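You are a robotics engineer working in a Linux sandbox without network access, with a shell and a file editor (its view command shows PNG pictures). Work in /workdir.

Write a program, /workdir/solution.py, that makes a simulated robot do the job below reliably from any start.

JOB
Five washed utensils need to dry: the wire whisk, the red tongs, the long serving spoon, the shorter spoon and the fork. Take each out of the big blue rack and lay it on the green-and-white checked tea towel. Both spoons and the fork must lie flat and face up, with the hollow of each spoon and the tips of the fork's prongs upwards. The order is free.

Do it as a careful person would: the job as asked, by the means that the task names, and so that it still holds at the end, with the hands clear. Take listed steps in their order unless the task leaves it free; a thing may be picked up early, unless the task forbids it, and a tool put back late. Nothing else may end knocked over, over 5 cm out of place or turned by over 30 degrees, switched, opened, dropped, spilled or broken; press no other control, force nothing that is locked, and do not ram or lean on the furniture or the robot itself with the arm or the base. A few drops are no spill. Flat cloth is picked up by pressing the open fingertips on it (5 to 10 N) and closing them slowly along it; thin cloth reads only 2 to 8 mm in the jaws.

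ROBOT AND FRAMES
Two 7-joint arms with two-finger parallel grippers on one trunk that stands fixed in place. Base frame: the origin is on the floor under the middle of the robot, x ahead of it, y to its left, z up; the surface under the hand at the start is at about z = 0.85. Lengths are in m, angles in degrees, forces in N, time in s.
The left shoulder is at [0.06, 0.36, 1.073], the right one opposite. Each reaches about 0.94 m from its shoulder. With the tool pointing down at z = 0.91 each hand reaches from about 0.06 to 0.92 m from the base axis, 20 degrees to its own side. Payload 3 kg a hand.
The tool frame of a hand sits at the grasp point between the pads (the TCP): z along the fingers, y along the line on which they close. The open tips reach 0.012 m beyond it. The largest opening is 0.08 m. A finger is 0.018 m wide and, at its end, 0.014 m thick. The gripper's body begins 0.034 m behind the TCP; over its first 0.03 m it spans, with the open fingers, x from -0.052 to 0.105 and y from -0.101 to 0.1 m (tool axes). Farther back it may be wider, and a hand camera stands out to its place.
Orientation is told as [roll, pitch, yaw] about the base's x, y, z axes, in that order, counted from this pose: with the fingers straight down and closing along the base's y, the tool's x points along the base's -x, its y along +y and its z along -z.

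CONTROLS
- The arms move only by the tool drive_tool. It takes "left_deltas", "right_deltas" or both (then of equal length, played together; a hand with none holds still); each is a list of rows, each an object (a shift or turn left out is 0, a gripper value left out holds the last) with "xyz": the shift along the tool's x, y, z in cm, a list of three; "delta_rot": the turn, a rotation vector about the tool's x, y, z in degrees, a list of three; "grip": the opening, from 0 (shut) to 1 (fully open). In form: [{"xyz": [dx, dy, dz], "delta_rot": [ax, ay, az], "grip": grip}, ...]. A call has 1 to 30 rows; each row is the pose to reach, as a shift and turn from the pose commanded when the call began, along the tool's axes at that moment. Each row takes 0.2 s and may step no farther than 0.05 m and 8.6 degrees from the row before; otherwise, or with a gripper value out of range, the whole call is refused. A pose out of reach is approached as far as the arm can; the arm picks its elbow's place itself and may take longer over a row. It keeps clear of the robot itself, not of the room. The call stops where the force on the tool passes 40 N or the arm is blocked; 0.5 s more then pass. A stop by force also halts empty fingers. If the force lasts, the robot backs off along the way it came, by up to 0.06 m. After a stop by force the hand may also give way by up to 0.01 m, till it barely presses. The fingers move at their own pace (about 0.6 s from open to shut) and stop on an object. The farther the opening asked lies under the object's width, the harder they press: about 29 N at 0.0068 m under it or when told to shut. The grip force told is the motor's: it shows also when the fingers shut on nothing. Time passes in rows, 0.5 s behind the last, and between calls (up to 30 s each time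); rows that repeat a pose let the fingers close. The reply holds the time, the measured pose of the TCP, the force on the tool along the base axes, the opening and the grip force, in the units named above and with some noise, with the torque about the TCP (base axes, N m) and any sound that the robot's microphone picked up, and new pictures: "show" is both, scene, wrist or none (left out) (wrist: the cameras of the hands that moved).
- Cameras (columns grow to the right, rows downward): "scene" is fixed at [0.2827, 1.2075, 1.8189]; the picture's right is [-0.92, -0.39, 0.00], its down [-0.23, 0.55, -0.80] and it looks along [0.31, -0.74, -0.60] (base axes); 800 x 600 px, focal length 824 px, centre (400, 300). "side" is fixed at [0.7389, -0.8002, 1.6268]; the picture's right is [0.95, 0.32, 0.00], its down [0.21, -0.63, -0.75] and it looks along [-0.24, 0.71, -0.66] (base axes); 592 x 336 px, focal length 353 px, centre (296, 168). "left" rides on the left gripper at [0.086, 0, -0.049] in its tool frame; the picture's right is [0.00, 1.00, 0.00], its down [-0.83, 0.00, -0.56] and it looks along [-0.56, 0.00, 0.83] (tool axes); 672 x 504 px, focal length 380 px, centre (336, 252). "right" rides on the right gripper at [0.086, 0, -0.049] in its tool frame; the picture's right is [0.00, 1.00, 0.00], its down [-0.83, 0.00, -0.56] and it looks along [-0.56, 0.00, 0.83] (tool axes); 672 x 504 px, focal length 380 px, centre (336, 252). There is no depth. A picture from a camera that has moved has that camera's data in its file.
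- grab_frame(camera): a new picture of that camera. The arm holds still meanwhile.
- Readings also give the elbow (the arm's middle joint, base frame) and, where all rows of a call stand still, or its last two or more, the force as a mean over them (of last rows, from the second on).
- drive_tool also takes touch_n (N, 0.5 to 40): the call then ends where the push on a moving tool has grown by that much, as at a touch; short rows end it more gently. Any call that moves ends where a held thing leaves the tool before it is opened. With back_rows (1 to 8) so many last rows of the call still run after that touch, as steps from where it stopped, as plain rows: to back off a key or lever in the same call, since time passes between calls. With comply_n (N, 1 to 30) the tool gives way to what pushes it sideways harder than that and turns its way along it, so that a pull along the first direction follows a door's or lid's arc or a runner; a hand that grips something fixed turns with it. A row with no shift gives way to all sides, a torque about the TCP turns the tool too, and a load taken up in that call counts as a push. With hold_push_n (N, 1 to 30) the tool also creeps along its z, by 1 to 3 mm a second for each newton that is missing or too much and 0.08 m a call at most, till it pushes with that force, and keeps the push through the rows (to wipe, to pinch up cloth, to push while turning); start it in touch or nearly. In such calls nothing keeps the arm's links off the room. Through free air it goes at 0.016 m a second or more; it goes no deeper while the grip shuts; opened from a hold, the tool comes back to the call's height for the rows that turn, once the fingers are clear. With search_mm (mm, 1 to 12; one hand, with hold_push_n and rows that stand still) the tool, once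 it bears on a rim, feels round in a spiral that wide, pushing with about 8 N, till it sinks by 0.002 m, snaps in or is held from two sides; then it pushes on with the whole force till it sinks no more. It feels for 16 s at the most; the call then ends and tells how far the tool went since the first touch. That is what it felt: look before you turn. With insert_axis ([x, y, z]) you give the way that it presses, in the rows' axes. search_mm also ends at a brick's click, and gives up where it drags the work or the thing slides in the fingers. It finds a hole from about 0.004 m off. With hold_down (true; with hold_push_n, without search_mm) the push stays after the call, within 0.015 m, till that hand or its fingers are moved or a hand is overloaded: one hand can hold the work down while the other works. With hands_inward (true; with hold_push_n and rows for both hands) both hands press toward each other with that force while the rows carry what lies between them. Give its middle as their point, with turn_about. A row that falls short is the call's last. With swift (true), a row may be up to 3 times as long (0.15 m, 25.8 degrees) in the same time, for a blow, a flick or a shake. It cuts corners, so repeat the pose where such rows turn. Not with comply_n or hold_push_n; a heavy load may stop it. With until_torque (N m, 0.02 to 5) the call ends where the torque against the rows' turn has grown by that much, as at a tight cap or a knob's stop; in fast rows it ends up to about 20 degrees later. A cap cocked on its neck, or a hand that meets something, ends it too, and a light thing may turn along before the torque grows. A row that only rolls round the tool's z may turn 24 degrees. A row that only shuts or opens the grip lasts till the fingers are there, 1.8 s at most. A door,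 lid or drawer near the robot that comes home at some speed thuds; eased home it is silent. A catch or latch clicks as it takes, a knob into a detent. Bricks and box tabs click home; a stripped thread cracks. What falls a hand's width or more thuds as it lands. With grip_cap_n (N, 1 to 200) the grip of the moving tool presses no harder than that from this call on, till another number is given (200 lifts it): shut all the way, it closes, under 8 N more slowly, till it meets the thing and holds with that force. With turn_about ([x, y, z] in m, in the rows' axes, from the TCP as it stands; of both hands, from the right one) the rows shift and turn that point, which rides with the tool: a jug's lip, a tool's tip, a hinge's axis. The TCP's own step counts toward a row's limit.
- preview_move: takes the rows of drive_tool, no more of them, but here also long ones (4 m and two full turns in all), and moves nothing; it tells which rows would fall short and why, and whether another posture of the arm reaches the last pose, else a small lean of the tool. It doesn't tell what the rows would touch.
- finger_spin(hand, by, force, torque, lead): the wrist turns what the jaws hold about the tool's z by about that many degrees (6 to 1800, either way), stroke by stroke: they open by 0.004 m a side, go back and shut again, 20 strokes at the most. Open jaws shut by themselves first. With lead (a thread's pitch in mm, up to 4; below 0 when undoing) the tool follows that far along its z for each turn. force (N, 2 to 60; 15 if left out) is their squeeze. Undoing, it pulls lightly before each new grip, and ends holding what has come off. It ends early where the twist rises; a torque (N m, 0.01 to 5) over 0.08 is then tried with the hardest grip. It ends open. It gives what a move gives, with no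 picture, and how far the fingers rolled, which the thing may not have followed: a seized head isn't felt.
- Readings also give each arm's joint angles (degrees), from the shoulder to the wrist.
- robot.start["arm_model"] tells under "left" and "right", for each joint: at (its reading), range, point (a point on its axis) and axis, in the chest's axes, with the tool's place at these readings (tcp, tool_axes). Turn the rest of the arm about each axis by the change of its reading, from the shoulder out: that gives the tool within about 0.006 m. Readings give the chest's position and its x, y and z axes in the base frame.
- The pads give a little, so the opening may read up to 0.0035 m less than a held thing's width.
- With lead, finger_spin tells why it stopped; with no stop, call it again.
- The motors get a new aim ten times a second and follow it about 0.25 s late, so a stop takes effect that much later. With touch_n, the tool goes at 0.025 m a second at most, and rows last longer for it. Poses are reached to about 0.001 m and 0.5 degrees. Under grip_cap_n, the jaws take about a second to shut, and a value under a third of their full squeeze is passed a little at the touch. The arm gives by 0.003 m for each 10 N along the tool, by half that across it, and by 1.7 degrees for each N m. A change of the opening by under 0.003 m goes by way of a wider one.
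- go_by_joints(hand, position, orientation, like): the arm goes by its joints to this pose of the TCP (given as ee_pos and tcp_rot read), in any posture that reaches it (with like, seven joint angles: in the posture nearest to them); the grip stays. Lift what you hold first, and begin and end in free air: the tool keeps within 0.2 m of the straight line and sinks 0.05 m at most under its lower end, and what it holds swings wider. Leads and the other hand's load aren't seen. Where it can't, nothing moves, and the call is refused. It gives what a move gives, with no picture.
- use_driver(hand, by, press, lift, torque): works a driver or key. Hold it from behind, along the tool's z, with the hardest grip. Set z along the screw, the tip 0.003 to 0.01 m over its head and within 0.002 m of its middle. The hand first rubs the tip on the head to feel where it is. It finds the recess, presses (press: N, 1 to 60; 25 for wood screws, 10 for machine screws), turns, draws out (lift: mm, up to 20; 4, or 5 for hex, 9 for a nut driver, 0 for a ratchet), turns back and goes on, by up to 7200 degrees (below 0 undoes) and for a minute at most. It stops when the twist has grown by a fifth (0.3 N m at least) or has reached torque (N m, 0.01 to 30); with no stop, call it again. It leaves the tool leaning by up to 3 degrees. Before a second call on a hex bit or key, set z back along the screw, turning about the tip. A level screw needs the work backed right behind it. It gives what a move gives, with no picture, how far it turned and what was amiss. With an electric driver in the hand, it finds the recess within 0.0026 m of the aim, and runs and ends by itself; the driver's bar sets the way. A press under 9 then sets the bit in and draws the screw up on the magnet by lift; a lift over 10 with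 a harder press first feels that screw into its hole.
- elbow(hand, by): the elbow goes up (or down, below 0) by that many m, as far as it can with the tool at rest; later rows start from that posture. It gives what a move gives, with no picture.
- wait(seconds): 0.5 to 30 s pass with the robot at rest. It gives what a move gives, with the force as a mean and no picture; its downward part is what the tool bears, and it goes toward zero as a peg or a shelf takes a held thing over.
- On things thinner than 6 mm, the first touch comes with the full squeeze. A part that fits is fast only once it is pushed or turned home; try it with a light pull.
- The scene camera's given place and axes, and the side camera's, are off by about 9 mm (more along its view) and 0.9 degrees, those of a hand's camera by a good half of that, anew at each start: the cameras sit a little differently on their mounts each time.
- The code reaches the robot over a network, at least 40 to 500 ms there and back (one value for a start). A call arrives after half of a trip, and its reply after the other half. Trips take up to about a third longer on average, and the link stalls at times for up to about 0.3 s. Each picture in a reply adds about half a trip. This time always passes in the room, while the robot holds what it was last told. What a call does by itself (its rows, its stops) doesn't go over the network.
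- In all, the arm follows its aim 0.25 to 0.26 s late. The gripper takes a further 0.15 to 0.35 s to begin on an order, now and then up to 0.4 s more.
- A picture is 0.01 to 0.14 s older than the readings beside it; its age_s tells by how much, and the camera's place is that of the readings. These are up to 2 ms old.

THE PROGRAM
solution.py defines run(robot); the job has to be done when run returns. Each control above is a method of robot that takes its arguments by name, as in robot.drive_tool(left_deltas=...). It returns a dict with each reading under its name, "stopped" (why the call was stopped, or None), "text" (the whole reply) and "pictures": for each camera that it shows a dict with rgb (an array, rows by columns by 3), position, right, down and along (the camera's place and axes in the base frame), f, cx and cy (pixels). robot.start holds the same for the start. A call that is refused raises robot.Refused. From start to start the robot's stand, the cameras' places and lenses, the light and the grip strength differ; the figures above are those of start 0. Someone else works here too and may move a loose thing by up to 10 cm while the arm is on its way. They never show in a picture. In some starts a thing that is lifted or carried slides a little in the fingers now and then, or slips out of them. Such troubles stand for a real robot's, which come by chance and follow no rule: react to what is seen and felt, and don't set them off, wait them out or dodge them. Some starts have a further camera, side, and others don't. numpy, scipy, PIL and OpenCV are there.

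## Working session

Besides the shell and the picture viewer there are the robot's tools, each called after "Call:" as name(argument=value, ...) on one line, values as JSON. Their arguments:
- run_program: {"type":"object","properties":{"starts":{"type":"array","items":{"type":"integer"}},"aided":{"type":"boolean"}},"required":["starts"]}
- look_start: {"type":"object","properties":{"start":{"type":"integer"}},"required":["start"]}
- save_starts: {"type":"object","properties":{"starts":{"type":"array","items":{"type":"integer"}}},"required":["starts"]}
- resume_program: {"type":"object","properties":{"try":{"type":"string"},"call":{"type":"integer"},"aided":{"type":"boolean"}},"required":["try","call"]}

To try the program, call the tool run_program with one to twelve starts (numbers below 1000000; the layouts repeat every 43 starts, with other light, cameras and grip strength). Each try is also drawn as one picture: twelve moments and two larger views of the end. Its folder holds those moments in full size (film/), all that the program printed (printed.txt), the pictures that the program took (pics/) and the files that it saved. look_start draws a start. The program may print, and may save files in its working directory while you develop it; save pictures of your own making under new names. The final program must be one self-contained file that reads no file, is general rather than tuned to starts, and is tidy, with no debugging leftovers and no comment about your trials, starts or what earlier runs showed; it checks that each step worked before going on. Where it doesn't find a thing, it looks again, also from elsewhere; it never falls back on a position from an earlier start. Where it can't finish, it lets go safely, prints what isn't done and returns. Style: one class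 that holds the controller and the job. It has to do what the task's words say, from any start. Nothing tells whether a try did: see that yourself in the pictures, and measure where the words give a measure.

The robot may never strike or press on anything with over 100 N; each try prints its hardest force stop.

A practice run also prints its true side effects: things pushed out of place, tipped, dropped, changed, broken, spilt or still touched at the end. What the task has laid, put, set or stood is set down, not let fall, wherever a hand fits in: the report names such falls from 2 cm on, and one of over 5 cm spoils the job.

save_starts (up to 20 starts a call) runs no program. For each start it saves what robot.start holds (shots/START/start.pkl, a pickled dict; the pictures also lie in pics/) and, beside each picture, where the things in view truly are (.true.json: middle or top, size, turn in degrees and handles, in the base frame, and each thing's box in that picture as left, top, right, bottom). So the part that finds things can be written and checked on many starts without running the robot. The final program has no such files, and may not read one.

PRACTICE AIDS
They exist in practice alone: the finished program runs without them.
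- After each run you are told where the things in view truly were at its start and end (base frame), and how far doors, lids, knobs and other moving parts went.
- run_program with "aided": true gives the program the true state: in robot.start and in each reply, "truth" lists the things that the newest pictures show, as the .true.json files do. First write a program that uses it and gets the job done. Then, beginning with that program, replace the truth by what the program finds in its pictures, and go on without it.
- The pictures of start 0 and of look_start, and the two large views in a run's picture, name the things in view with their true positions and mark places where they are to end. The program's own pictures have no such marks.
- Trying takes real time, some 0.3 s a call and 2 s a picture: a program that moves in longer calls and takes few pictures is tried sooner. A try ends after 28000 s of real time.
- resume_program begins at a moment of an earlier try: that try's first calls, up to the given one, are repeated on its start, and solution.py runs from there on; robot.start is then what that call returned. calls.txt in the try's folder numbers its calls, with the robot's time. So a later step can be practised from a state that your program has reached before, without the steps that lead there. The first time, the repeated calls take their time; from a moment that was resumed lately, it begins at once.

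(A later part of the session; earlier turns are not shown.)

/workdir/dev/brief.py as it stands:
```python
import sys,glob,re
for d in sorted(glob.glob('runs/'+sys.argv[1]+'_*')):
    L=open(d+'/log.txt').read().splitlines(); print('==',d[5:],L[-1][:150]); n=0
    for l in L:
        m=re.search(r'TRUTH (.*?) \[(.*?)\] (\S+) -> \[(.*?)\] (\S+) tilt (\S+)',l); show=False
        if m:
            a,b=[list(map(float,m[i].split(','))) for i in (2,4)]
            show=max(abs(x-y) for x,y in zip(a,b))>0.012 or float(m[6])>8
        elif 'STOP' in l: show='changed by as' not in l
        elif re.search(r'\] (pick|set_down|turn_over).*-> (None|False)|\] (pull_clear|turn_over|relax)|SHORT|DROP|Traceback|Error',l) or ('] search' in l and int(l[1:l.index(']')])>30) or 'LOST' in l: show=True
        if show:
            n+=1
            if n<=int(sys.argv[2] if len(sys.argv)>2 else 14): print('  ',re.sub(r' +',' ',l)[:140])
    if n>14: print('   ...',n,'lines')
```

```bash
cd /workdir; python3 dev/brief.py 019 22
```

```text
== 019_start27 [293] END clock 586.0 cpu 71 {'tongs': 1, 'whisk': 7, 'fork': 1, 'serving spoon': 4, 'spoon': 14}
   [92] TRUTH fork [0.3, -0.48, 0.874] -90.0 -> [0.26, -0.503, 0.874] -92.0 tilt 0
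   [93] TRUTH fork [0.26, -0.503, 0.874] -92.0 -> [0.248, -0.51, 0.874] -93.0 tilt 0
   [94] pick (fork -1) -> None z=0.9466 w=0.0796 0.3s
   [101] search fork:0.88 serving spoon:0.91 spoon:0.85 | {fork:[0.2477,-0.5121,0.8597,267.6,-1.3,0.] serving spoon:[0.4404,-0.4795,0.8632,269.
   [121] TRUTH serving spoon [0.405, 0.155, 0.933] 5.0 -> [0.401, 0.155, 0.869] 6.0 tilt 5
   [142] TRUTH spoon [0.371, -0.48, 0.872] -91.0 -> [0.371, -0.48, 0.872] -91.0 tilt 17
   [143] STOP the held thing left the tool; the co [0.3719, -0.4794, 0.9148] [0.3, -0.2, 0.9] 0.0
   [145] pick (spoon -1) -> None z=1.0199 w=0.0000 0.4s
   [151] search fork:0.86 spoon:0.89 | {fork:[0.2485,-0.5118,0.8613,266.4,0.4,0.] spoon:[0.3714,-0.4786,0.86,267.5,2.9,0.]}
   [178] TRUTH spoon [0.44, -0.501, 1.144] -172.0 -> [0.419, 0.001, 1.146] -171.0 tilt 22
   [186] TRUTH spoon [0.401, -0.096, 0.862] -171.0 -> [0.4, -0.097, 0.861] -170.0 tilt 16
   [199] TRUTH fork [0.248, -0.51, 0.874] -93.0 -> [0.298, -0.523, 0.874] -134.0 tilt 0
   [199] pull_clear (fork 0.09759) -> None z=0.8801 w=0.0000 0.0s
   [206] search fork:0.79 | {fork:[0.3001,-0.5218,0.8629,226.,-0.6,0.]}
   [281] TRUTH spoon [0.4, -0.097, 0.86] -170.0 -> [0.399, -0.095, 0.861] -170.0 tilt 13
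   ... 15 lines
== 019_start28 [217] END clock 459.9 cpu 38 {'tongs': 1, 'whisk': 2, 'fork': 1, 'serving spoon': 3, 'spoon': 4}
   [76] TRUTH whisk [0.48, -0.085, 1.031] 5.0 -> [0.48, -0.084, 0.949] 5.0 tilt 6
== 019_start29 [218] END clock 471.2 cpu 36 {'tongs': 0, 'whisk': 35, 'fork': 1, 'serving spoon': 1, 'spoon': 5}
   [68] TRUTH whisk [0.63, -0.43, 0.89] -90.0 -> [0.612, -0.43, 0.889] -89.0 tilt 34
   [205] SHORT row 12 (row 12: the arm is stretched; short by 0.007 m and 6.0 degrees)
== 019_start30 [313] END clock 573.6 cpu 73 {'tongs': 1, 'whisk': 36, 'fork': 2, 'serving spoon': 6, 'spoon': 4}
   [27] TRUTH whisk [0.63, -0.33, 0.89] -90.0 -> [0.676, -0.313, 0.881] -81.0 tilt 122
   [28] TRUTH whisk [0.676, -0.313, 0.881] -81.0 -> [0.694, -0.307, 0.888] -95.0 tilt 36
   [61] pick (whisk 1) -> None z=0.9494 w=0.0798 0.3s
   [68] search whisk:0.90 fork:0.78 serving spoon:0.83 spoon:0.80 | {whisk:[0.6914,-0.3002,0.8614,268.2,-0.1,0.] fork:[0.3485,-0.3308,0.8632,26
   [180] SHORT row 7 (row 7: the arm is stretched; short by 0.006 m and 6.0 degrees)
   [198] search whisk:0.94 | {whisk:[0.6907,-0.3004,0.862,268.3,0.1,0.]}
   [220] SHORT row 7 (row 7: the arm is stretched; short by 0.004 m and 5.0 degrees)
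   [238] search whisk:0.90 | {whisk:[0.691,-0.2992,0.8619,268.3,0.1,0.]}
   [260] SHORT row 7 (row 7: the arm is stretched; short by 0.005 m and 5.0 degrees)
   [278] search whisk:0.92 | {whisk:[0.6914,-0.3003,0.8615,268.5,0.3,0.]}
   [300] SHORT row 7 (row 7: the arm is stretched; short by 0.004 m and 5.0 degrees)
== 019_start31 [301] END clock 562.5 cpu 67 {'tongs': 0, 'whisk': 143, 'fork': 2, 'serving spoon': 4, 'spoon': 9}
   [69] TRUTH whisk [0.619, -0.33, 0.909] -90.0 -> [0.577, -0.318, 0.88] -96.0 tilt 128
   [69] pick (whisk 1) -> None z=1.0206 w=0.0000 0.4s
   [70] TRUTH whisk [0.577, -0.318, 0.88] -96.0 -> [0.573, -0.318, 0.878] -98.0 tilt 143
   [75] search whisk:0.75 fork:0.66 serving spoon:0.75 spoon:0.76 | {whisk:[0.5816,-0.3107,0.8637,259.6,0.3,0.] fork:[0.351,-0.3286,0.8639,269.
   [146] TRUTH serving spoon [0.49, -0.33, 0.874] -90.0 -> [0.496, -0.373, 0.874] -89.0 tilt 1
   [147] TRUTH serving spoon [0.496, -0.373, 0.874] -89.0 -> [0.501, -0.414, 0.874] -88.0 tilt 0
   [148] pick (serving spoon 1) -> None z=0.9491 w=0.0798 0.4s
   [155] search serving spoon:0.80 spoon:0.78 | {serving spoon:[0.5017,-0.418,0.8634,270.8,-1.1,0.] spoon:[0.4212,-0.3271,0.8605,269.8,-0.1,0.]
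   [200] TRUTH spoon [0.457, -0.34, 1.144] 52.0 -> [0.459, -0.369, 0.872] 118.0 tilt 14
   [200] STOP the held thing left the tool; the co [0.4778, -0.3467, 1.1494] [-0.1, -0.2, -1.1] 0.0001
   [207] search spoon:0.70 | {spoon:[0.4612,-0.3723,0.8583,118.7,0.9,0.]}
   [232] TRUTH spoon [0.487, -0.35, 1.143] -176.0 -> [0.47, 0.155, 1.142] -177.0 tilt 19
   [271] SHORT row 7 (row 7: the arm is stretched; short by 0.007 m and 7.0 degrees)
== 019_start32 [277] END clock 597.0 cpu 52 {'tongs': 0, 'whisk': 4, 'fork': 1, 'serving spoon': 15, 'spoon': 3}
   [102] TRUTH fork [0.359, -0.427, 1.147] -90.0 -> [0.424, -0.438, 1.144] 52.0 tilt 4
   [123] pick (serving spoon -1) -> None z=0.9473 w=0.0803 0.3s
   [130] search serving spoon:0.77 spoon:0.74 | {serving spoon:[0.4906,-0.4278,0.8626,270.3,-0.8,0.] spoon:[0.421,-0.4263,0.8611,270.1,0.2,0.]}
   [155] TRUTH serving spoon [0.455, 0.165, 0.863] -174.0 -> [0.454, 0.168, 0.862] -174.0 tilt 15
   [174] TRUTH spoon [0.421, -0.433, 1.141] -90.0 -> [0.473, -0.453, 0.873] 7.0 tilt 14
   [175] STOP the held thing left the tool; the co [0.4883, -0.4516, 1.1502] [0.0, 0.0, 0.2] 0.0001
   [182] search spoon:0.79 | {spoon:[0.4728,-0.4516,0.8801,7.7,-6.9,180.]}
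   [208] TRUTH spoon [0.491, -0.451, 1.143] 4.0 -> [0.468, 0.053, 1.14] 3.0 tilt 18
== 019_start33 [263] END clock 504.2 cpu 60 {'tongs': 0, 'whisk': 1, 'fork': 2, 'serving spoon': 5, 'spoon': 4}
   [92] TRUTH fork [0.343, -0.43, 0.874] -91.0 -> [0.29, -0.431, 0.874] -99.0 tilt 0
   [96] pick (fork 1) -> None z=0.8787 w=0.0000 0.4s
   [103] search fork:0.79 serving spoon:0.91 spoon:0.82 | {fork:[0.2918,-0.4318,0.8649,260.8,-0.2,0.] serving spoon:[0.4899,-0.4309,0.8634,270.
   [172] TRUTH fork [0.29, -0.431, 0.874] -99.0 -> [0.336, -0.446, 0.874] -138.0 tilt 0
   [172] pull_clear (fork 0.09826) -> None z=0.8798 w=0.0002 0.0s
   [179] search fork:0.83 | {fork:[0.3375,-0.4461,0.8623,222.1,0.7,0.]}
   [199] TRUTH serving spoon [0.456, 0.169, 0.862] -173.0 -> [0.455, 0.172, 0.862] -173.0 tilt 16
   [200] TRUTH serving spoon [0.455, 0.172, 0.862] -173.0 -> [0.455, 0.175, 0.866] -174.0 tilt 42
   [204] TRUTH serving spoon [0.454, 0.175, 0.865] -174.0 -> [0.455, 0.169, 0.862] -174.0 tilt 14
== 019_start34 [517] END clock 1102.5 cpu 139 {'tongs': 0, 'whisk': 1, 'fork': 1, 'serving spoon': 172, 'spoon': 1}
   [105] TRUTH fork [0.468, 0.054, 1.144] -173.0 -> [0.493, 0.17, 1.011] -174.0 tilt 10
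   [108] TRUTH fork [0.496, 0.169, 0.932] -174.0 -> [0.497, 0.172, 0.869] -174.0 tilt 6
   [119] TRUTH serving spoon [0.49, -0.43, 0.874] -90.0 -> [0.485, -0.484, 0.874] -90.0 tilt 2
   [120] TRUTH serving spoon [0.485, -0.484, 0.874] -90.0 -> [0.484, -0.517, 0.874] -91.0 tilt 0
   [121] pick (serving spoon 1) -> None z=0.9473 w=0.0798 0.3s
   [128] search serving spoon:0.88 spoon:0.82 | {serving spoon:[0.4824,-0.518,0.8629,269.1,-0.5,0.] spoon:[0.4197,-0.4258,0.8606,270.6,0.8,0.]}
   [144] TRUTH serving spoon [0.474, -0.452, 1.144] 7.0 -> [0.429, -0.134, 0.864] -1.0 tilt 172
   [144] STOP the held thing left the tool; the co [0.4709, -0.0249, 1.1477] [-0.9, 1.8, -0.7] 0.0
   [151] search serving spoon:0.56 spoon:0.86 | {serving spoon:[0.282,-0.4913,0.8614,271.5,0.7,0.] spoon:[0.4197,-0.4269,0.8623,270.6,-0.3,0.]}
   [161] inspect (serving spoon) -> None LOST 1.5s
   [168] search serving spoon:0.49 | {serving spoon:[0.4805,0.033,0.8458,2.9,5.,-0.7]}
   [177] inspect (serving spoon) -> None LOST 1.6s
   [183] search serving spoon:0.47 | {serving spoon:[0.4253,-0.655,0.8628,2.3,-0.4,0.]}
   [194] inspect (serving spoon) -> None LOST 1.5s
   [200] search serving spoon:0.63 | {serving spoon:[0.4253,-0.1298,0.8461,2.4,3.5,7.3]}
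   [209] inspect (serving spoon) -> None LOST 1.6s
   [224] TRUTH spoon [0.458, -0.438, 1.144] 52.0 -> [0.461, -0.449, 0.872] 79.0 tilt 0
   [224] STOP the held thing left the tool; the co [0.4684, -0.4452, 1.1515] [0.3, -0.5, -0.1] 0.0
   [231] search serving spoon:0.53 spoon:0.92 | {serving spoon:[0.4809,-0.4811,0.8769,89.7,-6.8,180.] spoon:[0.4611,-0.4495,0.8615,79.6,-0.6,0.
   [283] pick (serving spoon 1) -> None z=0.9481 w=0.0794 0.3s
   [290] search serving spoon:0.50 | {serving spoon:[0.2661,-0.474,0.8598,276.5,0.9,0.]}
   [291] SHORT row 11 (row 11: joint 2, 4 at its end; short by 0.01 m and 3.0 degr
   ... 42 lines
== 019_start35 [541] END clock 1102.9 cpu 149 {'tongs': 0, 'whisk': 149, 'fork': 0, 'serving spoon': 5, 'spoon': 2}
   [73] TRUTH whisk [0.578, -0.384, 1.161] 52.0 -> [0.442, -0.455, 1.155] -175.0 tilt 9
   [75] TRUTH whisk [0.442, -0.456, 1.155] -175.0 -> [0.442, -0.079, 0.866] 150.0 tilt 149
   [75] STOP the held thing left the tool; the co [0.4711, -0.0273, 1.1491] [-0.1, 3.2, -1.2] 0.0002
   [82] search fork:0.86 serving spoon:0.87 spoon:0.82 | {fork:[0.3495,-0.4286,0.8615,270.,1.,0.] serving spoon:[0.4891,-0.4304,0.8629,269.8,-0
   [88] search whisk:0.80 | {whisk:[0.4414,-0.0877,0.8511,147.,-1.2,6.9]}
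   [99] TRUTH fork [0.35, -0.43, 0.874] -90.0 -> [0.336, -0.404, 0.874] -90.0 tilt 0
   [100] TRUTH fork [0.336, -0.404, 0.874] -90.0 -> [0.313, -0.36, 0.874] -91.0 tilt 0
   [101] pick (fork 1) -> None z=0.9468 w=0.0800 0.3s
   [108] search fork:0.91 serving spoon:0.86 spoon:0.84 | {fork:[0.3134,-0.3558,0.8636,269.4,1.,0.] serving spoon:[0.4892,-0.4301,0.8629,270.1,
   [174] TRUTH fork [0.313, -0.36, 0.874] -91.0 -> [0.397, -0.367, 0.874] -110.0 tilt 0
   [174] pull_clear (fork 0.09471) -> None z=0.8791 w=0.0000 0.0s
   [181] search fork:1.01 | {fork:[0.3962,-0.3679,0.8638,249.6,-0.3,0.]}
   [196] TRUTH fork [0.45, -0.4, 1.145] 38.0 -> [0.455, -0.429, 0.874] 86.0 tilt 0
   [196] STOP the held thing left the tool; the co [0.4674, -0.4295, 1.1499] [0.1, -1.1, 0.6] 0.0
   [203] search fork:0.97 | {fork:[0.4545,-0.4299,0.8632,85.6,0.5,0.]}
   [226] TRUTH fork [0.454, -0.429, 1.145] 86.0 -> [0.492, -0.445, 0.874] -179.0 tilt 0
   [232] search fork:1.01 | {fork:[0.4937,-0.4457,0.8642,181.,-0.4,0.]}
   [258] TRUTH fork [0.483, -0.453, 1.144] -174.0 -> [0.47, 0.054, 1.144] -174.0 tilt 7
   [259] TRUTH fork [0.47, 0.054, 1.144] -174.0 -> [0.436, 0.178, 1.014] -174.0 tilt 11
   [262] TRUTH fork [0.435, 0.177, 0.934] -174.0 -> [0.435, 0.178, 0.867] -174.0 tilt 6
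   [293] SHORT row 12 (row 12: the arm is stretched; short by 0.005 m and 3.0 degrees)
   [311] search whisk:0.48 | {whisk:[0.3039,-0.4865,0.8637,98.7,-0.6,0.]}
   ... 39 lines
```

```bash
cd /workdir; grep -v "  fit" runs/019_start30/log.txt | cut -c1-170 | sed -n 1,60p | grep -n -i "whisk\|pull" | head -30; echo; grep -n "whisk" runs/019_start35/log.txt | cut -c1-200 | sed -n 1,70p
```

```text
2:[25] search tongs:1.14 whisk:1.07 fork:0.91 serving spoon:0.87 spoon:0.86 | {tongs:[0.559,-0.3287,0.8637,270.,0.3,0.] whisk:[0.6281,-0.3294,0.8636,270.4,-1.,0.] fork:[0.3
5:[27]   TRUTH whisk [0.63, -0.33, 0.89] -90.0 -> [0.676, -0.313, 0.881] -81.0 tilt 122
6:[28]   TRUTH whisk [0.676, -0.313, 0.881] -81.0 -> [0.694, -0.307, 0.888] -95.0 tilt 36
15:[57] choose_spot (whisk) -> (1 [0.4761,0.0167,0.854,4.9,0.,0.]) z=1.1003 w=0.0798 0.8s
16:[61] pick (whisk 1) -> None z=0.9494 w=0.0798 0.3s
17:[68] search whisk:0.90 fork:0.78 serving spoon:0.83 spoon:0.80 | {whisk:[0.6914,-0.3002,0.8614,268.2,-0.1,0.] fork:[0.3485,-0.3308,0.8632,269.8,0.5,0.] serving spoon:[0.4
40:[158] choose_pull (whisk) -> None z=1.1022 w=0.0802 0.0s
46:[198] search whisk:0.94 | {whisk:[0.6907,-0.3004,0.862,268.3,0.1,0.]}
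47:[198] choose_pull (whisk) -> None z=1.2598 w=0.0802 0.0s
53:[238] search whisk:0.90 | {whisk:[0.691,-0.2992,0.8619,268.3,0.1,0.]}
54:[238] choose_pull (whisk) -> None z=1.2605 w=0.0802 0.0s
60:[278] search whisk:0.92 | {whisk:[0.6914,-0.3003,0.8615,268.5,0.3,0.]}

2:[25] search tongs:1.15 whisk:0.99 fork:0.92 serving spoon:0.86 spoon:0.86 | {tongs:[0.5599,-0.4275,0.8635,270.1,0.5,0.] whisk:[0.6299,-0.4295,0.8633,271.,-0.2,0.] fork:[0.3495,-0.4289,0.8615,270.1,1
17:[57] choose_spot (whisk) -> (-1 [0.4845,-0.0906,0.854,186.1,0.,0.]) z=1.1013 w=0.0798 0.7s
18:[62]   fit whisk ([0.6285,-0.4308,0.8633,270.8,-0.2,0.] 0.8808) true [0.63, -0.43, 0.89] -90.0 0
19:[62]   fit whisk ([0.6273,-0.4386,0.8633,269.9,-0.2,0.] 0.808) true [0.63, -0.43, 0.89] -90.0 0
21:[68]   TRUTH whisk [0.63, -0.43, 0.89] -90.0 -> [0.621, -0.43, 0.89] -90.0 tilt 4
22:[70] pick (whisk -1) -> (-0.045 -1) z=1.0198 w=0.0193 0.4s
23:[73]   TRUTH whisk [0.578, -0.384, 1.161] 52.0 -> [0.442, -0.455, 1.155] -175.0 tilt 9
24:[75]   TRUTH whisk [0.442, -0.456, 1.155] -175.0 -> [0.442, -0.079, 0.866] 150.0 tilt 149
27:[88] search whisk:0.80 | {whisk:[0.4414,-0.0877,0.8511,147.,-1.2,6.9]}
28:[97]   fit whisk ([0.4432,-0.0865,0.8525,147.2,-0.6,2.5] 0.6984) true [0.442, -0.079, 0.866] 150.0 149
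29:[97]   fit whisk ([0.432,-0.0808,0.9138,147.3,-15.,1.1] 0.404) true [0.442, -0.079, 0.866] 150.0 149
30:[97]   fit whisk ([0.444,-0.0869,0.8859,145.9,18.5,-2.8] 0.4236) true [0.442, -0.079, 0.866] 150.0 149
31:[97] inspect (whisk) -> None waiting 0.8s
60:[166] choose_pull (whisk) -> None z=1.1006 w=0.0796 0.0s
113:[271] choose_pull (whisk) -> None z=1.1012 w=0.0798 0.0s
140:[311] search whisk:0.48 | {whisk:[0.3039,-0.4865,0.8637,98.7,-0.6,0.]}
142:[321]   fit whisk ([0.3081,-0.4795,0.8617,101.7,-0.1,19.5] 0.3266) true [0.442, -0.079, 0.866] 150.0 149
143:[321]   fit whisk ([0.2973,-0.4823,0.894,96.8,-22.1,-19.2] 0.3228) true [0.442, -0.079, 0.866] 150.0 149
144:[321]   fit whisk ([0.3077,-0.5017,0.8891,96.7,16.4,11.8] 0.3172) true [0.442, -0.079, 0.866] 150.0 149
145:[321] inspect (whisk) -> None LOST 1.1s
146:[327] search whisk:0.49 | {whisk:[0.3743,0.1066,0.8538,279.,-5.8,5.7]}
147:[336]   fit whisk ([0.3679,0.108,0.8411,278.1,0.1,-8.6] 0.3989) true [0.442, -0.079, 0.866] 150.0 149
148:[336]   fit whisk ([0.3762,0.097,0.8988,281.1,-23.2,3.5] 0.2903) true [0.442, -0.079, 0.866] 150.0 149
149:[336]   fit whisk ([0.3726,0.1089,0.8979,281.5,4.3,1.4] 0.2772) true [0.442, -0.079, 0.866] 150.0 149
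150:[336] inspect (whisk) -> None LOST 1.0s
152:[348] search whisk:0.81 | {whisk:[0.4434,-0.0875,0.8529,148.,2.5,2.1]}
153:[357]   fit whisk ([0.441,-0.0859,0.8529,147.8,-0.8,3.2] 0.7102) true [0.442, -0.079, 0.866] 150.0 149
154:[357]   fit whisk ([0.4304,-0.0843,0.9105,148.1,-13.8,10.8] 0.4065) true [0.442, -0.079, 0.866] 150.0 149
155:[357]   fit whisk ([0.4434,-0.0876,0.8833,146.2,18.5,-1.3] 0.4423) true [0.442, -0.079, 0.866] 150.0 149
156:[357] inspect (whisk) -> None waiting 1.0s
157:[357] choose_pull (whisk) -> None z=1.0563 w=0.0798 0.0s
183:[397] search whisk:0.43 | {whisk:[0.2814,-0.5052,0.8652,271.7,-0.1,0.]}
184:[407]   fit whisk ([0.2804,-0.5093,0.859,271.5,1.6,36.5] 0.3493) true [0.442, -0.079, 0.866] 150.0 149
185:[407]   fit whisk ([0.2708,-0.511,0.8985,269.1,-8.5,55.4] 0.3606) true [0.442, -0.079, 0.866] 150.0 149
186:[407]   fit whisk ([0.2804,-0.5079,0.8903,271.9,20.4,39.4] 0.3678) true [0.442, -0.079, 0.866] 150.0 149
187:[407] inspect (whisk) -> None LOST 1.0s
188:[414] search whisk:0.45 | {whisk:[0.5103,-0.104,0.8339,182.3,-2.9,3.1]}
189:[424]   fit whisk ([0.4957,-0.1039,0.8481,182.9,-1.8,19.7] 0.3154) true [0.442, -0.079, 0.866] 150.0 149
190:[424]   fit whisk ([0.516,-0.1016,0.9099,183.1,-23.6,7.2] 0.291) true [0.442, -0.079, 0.866] 150.0 149
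191:[424]   fit whisk ([0.5205,-0.1033,0.9111,181.6,17.2,7.5] 0.3502) true [0.442, -0.079, 0.866] 150.0 149
192:[424] inspect (whisk) -> None LOST 1.0s
193:[430] search whisk:0.43 | {whisk:[0.3395,-0.5233,0.8604,77.1,-0.8,0.]}
194:[439]   fit whisk ([0.3452,-0.5054,0.8619,78.9,5.2,11.] 0.3343) true [0.442, -0.079, 0.866] 150.0 149
195:[439]   fit whisk ([0.341,-0.5049,0.8902,80.2,-15.6,28.7] 0.3374) true [0.442, -0.079, 0.866] 150.0 149
196:[439]   fit whisk ([0.3352,-0.5183,0.8958,80.1,6.3,-8.9] 0.3198) true [0.442, -0.079, 0.866] 150.0 149
197:[439] inspect (whisk) -> None LOST 1.0s
198:[445] search whisk:0.81 | {whisk:[0.4424,-0.0859,0.8511,147.6,1.4,-0.9]}
199:[454]   fit whisk ([0.4427,-0.0859,0.8528,147.5,-0.8,1.2] 0.699) true [0.442, -0.079, 0.866] 150.0 149
200:[454]   fit whisk ([0.4351,-0.0804,0.9111,147.5,-14.9,-7.7] 0.3999) true [0.442, -0.079, 0.866] 150.0 149
201:[454]   fit whisk ([0.4422,-0.0879,0.885,146.6,20.3,2.3] 0.428) true [0.442, -0.079, 0.866] 150.0 149
202:[454] inspect (whisk) -> None waiting 0.9s
203:[454] choose_pull (whisk) -> None z=1.0582 w=0.0798 0.0s
251:[541] END clock 1102.9 cpu 149 {'tongs': 0, 'whisk': 149, 'fork': 0, 'serving spoon': 5, 'spoon': 2}
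```

```bash
cd /workdir; cat dev/pc.py dev/rec.py dev/calls.py; sed -n '/^\[144\]/,/^\[231\]/p' runs/019_start34/log.txt | cut -c1-200 | sed -n 1,70p
```

```text
# montage by (run, call): python3 dev/pc.py cols run:call ...
import sys; sys.path.insert(0,'dev')
from rec import *
cols=int(sys.argv[1]); ims=[]; w=min(672,1700//cols); cache={}
for a in sys.argv[2:]:
    d,c=a.split(':'); P=cache.setdefault(d,None) or pics('runs/'+d); cache[d]=P
    p=min(P,key=lambda p:abs(p['call']-int(c)))
    im=cv2.resize(p['rgb'],(w,w*3//4),interpolation=cv2.INTER_AREA)[:,:,::-1].copy(); cv2.putText(im,f"{d} c{p['call']}",(5,20),0,0.6,(0,255,255),2); ims.append(im)
while len(ims)%cols: ims.append(ims[0]*0)
cv2.imwrite('dev/v.png',np.vstack([np.hstack(ims[i:i+cols]) for i in range(0,len(ims),cols)]))
import pickle,cv2,numpy as np
def load(d):
    C=pickle.load(open(d+'/rec.pkl','rb'))
    for _,_,o in C:
        for p in (o.get('pictures') or {}).values(): p['rgb']=cv2.imdecode(p.pop('jpg'),cv2.IMREAD_COLOR)
    return C
def pics(d):
    out=[]; last=None
    for i,(n,kw,o) in enumerate(load(d)):
        if n=='grab_frame':
            p=o['pictures'][kw['camera']]; p.update(call=i,cam=kw['camera'],state=last,truth={t['name']:t for t in o.get('truth') or []}); out.append(p)
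        elif 'right_ee_pos' in o: last=o
    return out
def views(d):
    "list of (call, view, state, truth so far)"
    import main
    N=pickle.load(open(d+'/notes.pkl','rb')); info=[n[2] for n in N if n[2].get('rack') is not None]
    info=info[0] if info else dict(mount=np.zeros(6),rack=None,towel=None)
    out=[]; last=None; T={}
    for i,(n,kw,o) in enumerate(load(d)):
        T=dict(T,**{t['name']:t for t in o.get('truth') or []})
        if n=='grab_frame':
            class R:
                start=last
                def wait(**k): return last
                def grab_frame(**k): return o
            j=main.DryingJob(R); j.mount=info['mount']; v=j.picture(); v.update(call=i,state=last,truth=T,rgb=o['pictures']['right']['rgb']); out.append(v)
        elif 'right_ee_pos' in o: last=o
    return out,info
def tpose(T,n,z=None):
    import main
    t=T[n]; c=np.array(t['centre'][:2])
    if n=='tongs': c=c-0.014*main.heading(t['yaw']+90)[:2]
    return np.array([*c,z or (0.863 if t['centre'][2]>0.869 and n!='whisk' or t['centre'][2]>0.886 else 0.851),t['yaw'],0,0])
def draw(view, name, pose, im, col=(0,255,255)):
    from main import sections,frame,project
    shape=sections(name); A=frame(pose); mid=pose[:3]+shape[:,:3]@A.T
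    n=np.cross(A[:,0],mid-view['position']); n/=np.linalg.norm(n,axis=1,keepdims=True)
    e=np.linalg.norm(n@A[:,1:]*shape[:,3:5],axis=1,keepdims=True); k=im.shape[1]/view['colour'].shape[1]
    for sg in (-1,1):
        for p in (project(view,mid+sg*n*e)+0.5)*k:
            if abs(p).max()<5000: cv2.circle(im,(int(p[0]),int(p[1])),1,col,-1)
import sys,pickle,numpy as np
C=pickle.load(open('runs/'+sys.argv[1]+'/rec.pkl','rb'))
for i in range(int(sys.argv[2]),int(sys.argv[3])+1):
    n,kw,o=C[i]
    hs=[h for h in ('right','left') if h+'_deltas' in kw] or ['right']
    s=' '.join(f"{h[0]}:{np.round(o[h+'_ee_pos'],3).tolist()} {np.round(o[h+'_tcp_rot']).astype(int).tolist()} w{o[h+'_gripper_width']:.4f} F{np.round(o[h+'_ft_force']).astype(int).tolist()}" for h in hs if h+'_ee_pos' in o)
    print(i,n[:5],{k:(len(v) if isinstance(v,list) else v) for k,v in kw.items()},s.replace(', ',','),(o.get('stopped') or '')[:60], ('SOUND '+str(o.get('sound'))) if o.get('sound') else '')
[144]   TRUTH serving spoon [0.474, -0.452, 1.144] 7.0 -> [0.429, -0.134, 0.864] -1.0 tilt 172
[144]   STOP the held thing left the tool; the co [0.4709, -0.0249, 1.1477] [-0.9, 1.8, -0.7] 0.0
[151] search serving spoon:0.56 spoon:0.86 | {serving spoon:[0.282,-0.4913,0.8614,271.5,0.7,0.] spoon:[0.4197,-0.4269,0.8623,270.6,-0.3,0.]}
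[161]   fit serving spoon ([0.2759,-0.4943,0.859,271.3,-1.5,3.8] 0.3036) true [0.429, -0.134, 0.864] -1.0 172
[161]   fit serving spoon ([0.2778,-0.4812,0.8797,272.2,-5.9,172.] 0.3042) true [0.429, -0.134, 0.864] -1.0 172
[161]   fit serving spoon ([0.2796,-0.4865,0.9137,273.4,-18.5,11.7] 0.2955) true [0.429, -0.134, 0.864] -1.0 172
[161]   fit serving spoon ([0.2807,-0.4843,0.9286,270.8,7.5,21.4] 0.2873) true [0.429, -0.134, 0.864] -1.0 172
[161]   fit serving spoon ([0.2775,-0.4914,0.9068,272.4,-27.2,170.6] 0.2793) true [0.429, -0.134, 0.864] -1.0 172
[161]   fit serving spoon ([0.2788,-0.4872,0.9241,272.5,25.4,168.1] 0.282) true [0.429, -0.134, 0.864] -1.0 172
[161] inspect (serving spoon) -> None LOST 1.5s
[168] search serving spoon:0.49 | {serving spoon:[0.4805,0.033,0.8458,2.9,5.,-0.7]}
[177]   fit serving spoon ([0.4632,0.0347,0.8639,5.6,-10.2,2.2] 0.3812) true [0.429, -0.134, 0.864] -1.0 172
[177]   fit serving spoon ([0.4696,0.032,0.8695,2.5,-13.8,221.9] 0.4175) true [0.429, -0.134, 0.864] -1.0 172
[177]   fit serving spoon ([0.4657,0.0309,0.8921,1.,-28.1,-4.4] 0.3278) true [0.429, -0.134, 0.864] -1.0 172
[177]   fit serving spoon ([0.4771,0.0289,0.9013,1.2,5.5,-13.2] 0.3963) true [0.429, -0.134, 0.864] -1.0 172
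[177]   fit serving spoon ([0.4827,0.0329,0.9108,1.6,-31.4,175.6] 0.3209) true [0.429, -0.134, 0.864] -1.0 172
[177]   fit serving spoon ([0.4573,0.0348,0.9056,5.7,-2.9,173.] 0.4074) true [0.429, -0.134, 0.864] -1.0 172
[177] inspect (serving spoon) -> None LOST 1.6s
[183] search serving spoon:0.47 | {serving spoon:[0.4253,-0.655,0.8628,2.3,-0.4,0.]}
[194]   fit serving spoon ([0.4227,-0.6487,0.8618,-0.7,-2.6,-16.5] 0.2767) true [0.429, -0.134, 0.864] -1.0 172
[194]   fit serving spoon ([0.4251,-0.65,0.888,-1.1,-3.6,200.2] 0.2819) true [0.429, -0.134, 0.864] -1.0 172
[194]   fit serving spoon ([0.434,-0.6497,0.9001,-2.4,-23.8,-6.] 0.2844) true [0.429, -0.134, 0.864] -1.0 172
[194]   fit serving spoon ([0.4259,-0.658,0.8958,1.3,31.6,25.5] 0.2577) true [0.429, -0.134, 0.864] -1.0 172
[194]   fit serving spoon ([0.4269,-0.6481,0.9288,-1.3,-37.3,182.1] 0.2758) true [0.429, -0.134, 0.864] -1.0 172
[194]   fit serving spoon ([0.4284,-0.654,0.9268,-0.5,17.1,209.9] 0.2864) true [0.429, -0.134, 0.864] -1.0 172
[194] inspect (serving spoon) -> None LOST 1.5s
[200] search serving spoon:0.63 | {serving spoon:[0.4253,-0.1298,0.8461,2.4,3.5,7.3]}
[209]   fit serving spoon ([0.4419,-0.1327,0.8502,5.7,-0.2,-15.7] 0.3611) true [0.429, -0.134, 0.864] -1.0 172
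[209]   fit serving spoon ([0.4315,-0.131,0.873,-0.3,-4.1,173.4] 0.3538) true [0.429, -0.134, 0.864] -1.0 172
[209]   fit serving spoon ([0.427,-0.128,0.8844,1.1,-2.1,16.6] 0.4077) true [0.429, -0.134, 0.864] -1.0 172
[209]   fit serving spoon ([0.4245,-0.1284,0.8916,2.5,2.8,11.6] 0.4008) true [0.429, -0.134, 0.864] -1.0 172
[209]   fit serving spoon ([0.4276,-0.1318,0.918,4.8,-10.7,174.8] 0.3558) true [0.429, -0.134, 0.864] -1.0 172
[209]   fit serving spoon ([0.4163,-0.129,0.9185,0.7,-7.9,166.9] 0.3888) true [0.429, -0.134, 0.864] -1.0 172
[209] inspect (serving spoon) -> None LOST 1.6s
[209] choose_spot (spoon) -> (-1 [0.449,-0.0439,0.854,186.2,0.,0.]) z=1.0412 w=0.0802 0.3s
[213]   fit spoon ([0.4192,-0.4286,0.8623,270.5,-0.3,0.] 0.8612) true [0.42, -0.43, 0.872] -90.0 0
[213]   fit spoon ([0.4192,-0.4286,0.8623,270.5,-0.3,0.] 0.8616) true [0.42, -0.43, 0.872] -90.0 0
[216]   STOP the force on the tool changed by as  [0.4192, -0.4264, 0.8771] [0.0, -1.0, -0.2] 0.0314
[221] pick (spoon -1) -> (0 -1) z=1.0194 w=0.0069 0.4s
[224]   TRUTH spoon [0.458, -0.438, 1.144] 52.0 -> [0.461, -0.449, 0.872] 79.0 tilt 0
[224]   STOP the held thing left the tool; the co [0.4684, -0.4452, 1.1515] [0.3, -0.5, -0.1] 0.0
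[231] search serving spoon:0.53 spoon:0.92 | {serving spoon:[0.4809,-0.4811,0.8769,89.7,-6.8,180.] spoon:[0.4611,-0.4495,0.8615,79.6,-0.6,0.]}
```

```bash
cd /workdir; python3 dev/pc.py 3 019_start34:200 019_start34:203 019_start34:206 019_start34:209 019_start35:91 019_start30:68
```

```text
(no output)
```

View /workdir/dev/v.png

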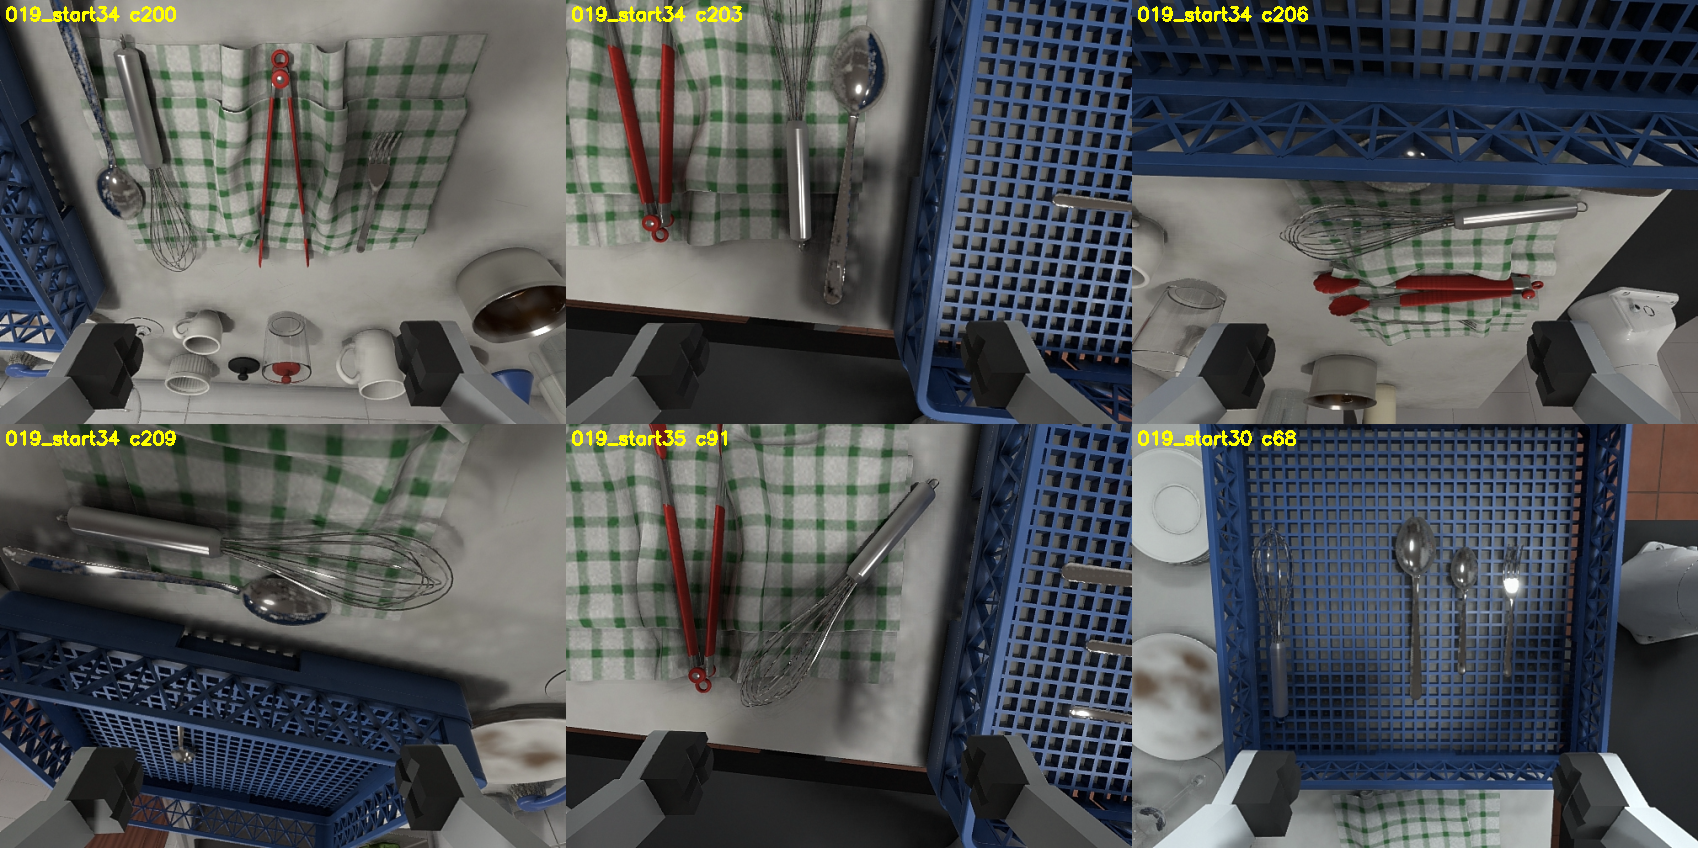

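```bash
cd /workdir; for r in 27 32 31; do echo == $r; tail -n 42 runs/019_start$r/log.txt | grep -v "fork\|tongs\|whisk" | awk '/fit/{split($0,a,"]"); s=a[3]+0; if (s<0.5) next} {print}' | cut -c1-150 | tail -12; done; cat dev/exp6.py dev/exp7.py
```

```text
== 27
[274]   fit spoon ([0.4076,-0.0958,0.8688,188.9,16.5,4.9] 0.5362) true [0.4, -0.097, 0.861] -170.0 16
[274]   fit spoon ([0.4,-0.0954,0.8852,188.1,10.,193.5] 0.529) true [0.4, -0.097, 0.861] -170.0 16
[274] inspect (spoon) -> None done 1.1s
[279]   TRUTH spoon [0.4, -0.097, 0.861] -170.0 -> [0.4, -0.097, 0.86] -170.0 tilt 4
[279]   STOP the force on the tool changed by as  [0.4227, -0.093, 0.8771] [0.3, 0.0, 0.9] 0.0
[281]   TRUTH spoon [0.4, -0.097, 0.86] -170.0 -> [0.399, -0.095, 0.861] -170.0 tilt 13
[292]   fit spoon ([0.4032,-0.0964,0.8513,189.2,1.1,10.2] 0.7216) true [0.399, -0.095, 0.861] -170.0 14
[292]   fit spoon ([0.4051,-0.0938,0.8639,187.7,-4.7,179.7] 0.5406) true [0.399, -0.095, 0.861] -170.0 14
[292]   fit spoon ([0.4078,-0.0933,0.8689,187.9,16.6,1.] 0.5515) true [0.399, -0.095, 0.861] -170.0 14
[292]   fit spoon ([0.3988,-0.0939,0.8832,188.2,9.3,187.8] 0.531) true [0.399, -0.095, 0.861] -170.0 14
[292] inspect (spoon) -> None done 1.3s
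[292] work () -> None z=1.0471 w=0.0801 71.2s
== 32
[249]   fit serving spoon ([0.4603,0.1707,0.8825,184.1,-13.2,179.9] 0.5256) true [0.454, 0.168, 0.862] -174.0 15
[249] inspect (serving spoon) -> None done 1.8s
[254]   STOP the force on the tool changed by as  [0.4635, 0.1696, 0.8826] [-0.4, -0.1, 0.6] 0.0001
[266]   fit serving spoon ([0.4575,0.1675,0.8506,185.6,0.4,13.6] 0.6039) true [0.455, 0.169, 0.862] -174.0 15
[266]   fit serving spoon ([0.4623,0.1713,0.8812,184.3,-12.3,182.2] 0.5196) true [0.455, 0.169, 0.862] -174.0 15
[266]   fit serving spoon ([0.4612,0.1699,0.882,184.7,-12.9,176.9] 0.5224) true [0.455, 0.169, 0.862] -174.0 15
[266] inspect (serving spoon) -> None done 1.8s
[275]   fit spoon ([0.4252,0.2051,0.8519,3.2,-1.5,1.9] 0.636) true [0.423, 0.204, 0.861] 3.0 3
[275]   fit spoon ([0.4252,0.2056,0.8664,2.8,-8.,171.9] 0.5011) true [0.423, 0.204, 0.861] 3.0 3
[275]   fit spoon ([0.4191,0.2047,0.8784,3.1,-18.3,178.6] 0.5391) true [0.423, 0.204, 0.861] 3.0 3
[275] inspect (spoon) -> None done 1.4s
[275] work () -> None z=1.0388 w=0.0797 51.6s
== 31
[242] set_down (spoon 0 -1 right) -> True z=1.0201 w=0.0194 0.2s
[245]   fit spoon ([0.4283,0.2667,0.854,181.8,0.,0.] 0.5499) true [0.426, 0.266, 0.861] -178.0 10
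[245] glance (spoon) -> None done 0.1s
[271]   SHORT row 7 (row 7: the arm is stretched; short by 0.007 m and 7.0 degrees)
[274]   fit serving spoon ([0.4472,0.3044,0.8504,6.2,-0.3,5.9] 0.5453) true [0.449, 0.303, 0.862] 6.0 4
[274] inspect (serving spoon) -> None done 1.4s
[283]   fit spoon ([0.4278,0.265,0.8516,182.2,0.7,8.3] 0.6168) true [0.426, 0.266, 0.861] -178.0 10
[283] inspect (spoon) -> None done 1.2s
[288]   STOP the force on the tool changed by as  [0.4473, 0.2673, 0.8775] [0.7, 0.1, 2.2] 0.0
[300]   fit spoon ([0.4298,0.2655,0.8516,182.4,0.9,8.7] 0.5917) true [0.426, 0.267, 0.861] -178.0 9
[300] inspect (spoon) -> None done 1.3s
[300] work () -> None z=1.0478 w=0.0798 67.2s

# practice: drop the spoons and the fork on purpose into the free part of the rack, and let the program recover
def _run(robot):
    LIMIT[0] = 1300
    job = DryingJob(robot); rng = np.random.default_rng(int(abs(robot.start['right_ee_pos'][0]) * 1e4))
    drops = {'fork': 2, 'serving spoon': 1, 'spoon': 1}; pick = job.pick
    def dropping(name, facing):
        hold = pick(name, facing)
        if hold and drops.get(name, 0) > 0 and not is_face_down(name, job.poses[name]):
            drops[name] -= 1
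            p, a = job.aim['right']; roll = rng.choice([-1, 1]) * rng.uniform(85, 105)
            job.move([*p[:2], CARRY_Z]); spot = job.rack[0] + [0.04, 0, 0]
            job.travel([*spot[:2], CARRY_Z], (0, 0, 0)); job.move([*spot[:2], CARRY_Z], (0, 0, roll)); job.move([*spot[:2], 1.05])
            log('DROP', name, round(roll)); job.set_fingers(0.05); job.settle(); job.move([*spot[:2], CARRY_Z]); job.move(job.aim['right'][0], (0, 0, 0))
            return None
        return hold
    job.pick = dropping
    job.run()

# practice: lay the two spoons, rock them on purpose, and let the program pat them flat
def _run(robot):
    job = DryingJob(robot); step = job.next_step; review = job.review
    def only_spoons(tries):
        tries.update({'tongs': 99, 'whisk': 99, 'fork': 99}); return step(tries)
    def rocking():
        for side in (1, -1):
            for name, at, off in (('serving spoon', 0.094, 0.034), ('spoon', 0.064, 0.026)):
                pose = job.poses[name]; rim = handle_at(name, pose, at); spot = rim + side * off * heading(pose[3] + 90) + [0, 0, tip_depth(LEAN)]
                angles = (job.towel[1] + 180, LEAN, 0)
                if job.travel(spot, angles, 0.0) and job.move(spot + [0, 0, 0.015], angles, step=0.01):
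                    job.move(spot - [0, 0, 0.008], step=0.001, touch_n=3); job.move(spot + [0, 0, 0.015], step=0.002)
                job.glance(name); log('DROP (rocked)', name, robot.truth[name]['tilt'])
            review(); log('DROP (after)', robot.truth['serving spoon']['tilt'], robot.truth['spoon']['tilt'])
        raise RuntimeError('enough')
    job.next_step = only_spoons; job.review = rocking
    job.run()
```

```bash
cd /workdir; python3 - <<'E'
import cv2,numpy as np,glob
ims=[]
for s in (0,3,7,12):
    for cam in ('scene','side'):
        f=glob.glob(f'shots/{s}/pics/*{cam}.png')
        if f: ims.append((s,cam,f[0]))
print(ims)
a=cv2.imread('start0/pics/000_scene.png'); print(a.shape)
E
ls runs/019_start27 runs/019_start27/film | head -30
```

```text
[(0, 'scene', 'shots/0/pics/000_scene.png'), (0, 'side', 'shots/0/pics/000_side.png'), (3, 'scene', 'shots/3/pics/000_scene.png'), (3, 'side', 'shots/3/pics/000_side.png'), (7, 'scene', 'shots/7/pics/000_scene.png'), (7, 'side', 'shots/7/pics/000_side.png'), (12, 'scene', 'shots/12/pics/000_scene.png'), (12, 'side', 'shots/12/pics/000_side.png')]
(600, 800, 3)
runs/019_start27:
calls.txt
film
film.png
log.txt
notes.pkl
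pics
printed.txt
rec.pkl
solution.py

runs/019_start27/film:
00_0s.png
01_23s.png
02_69s.png
03_89s.png
04_114s.png
05_146s.png
06_189s.png
07_243s.png
08_322s.png
09_379s.png
10_475s.png
11_586s.png
```

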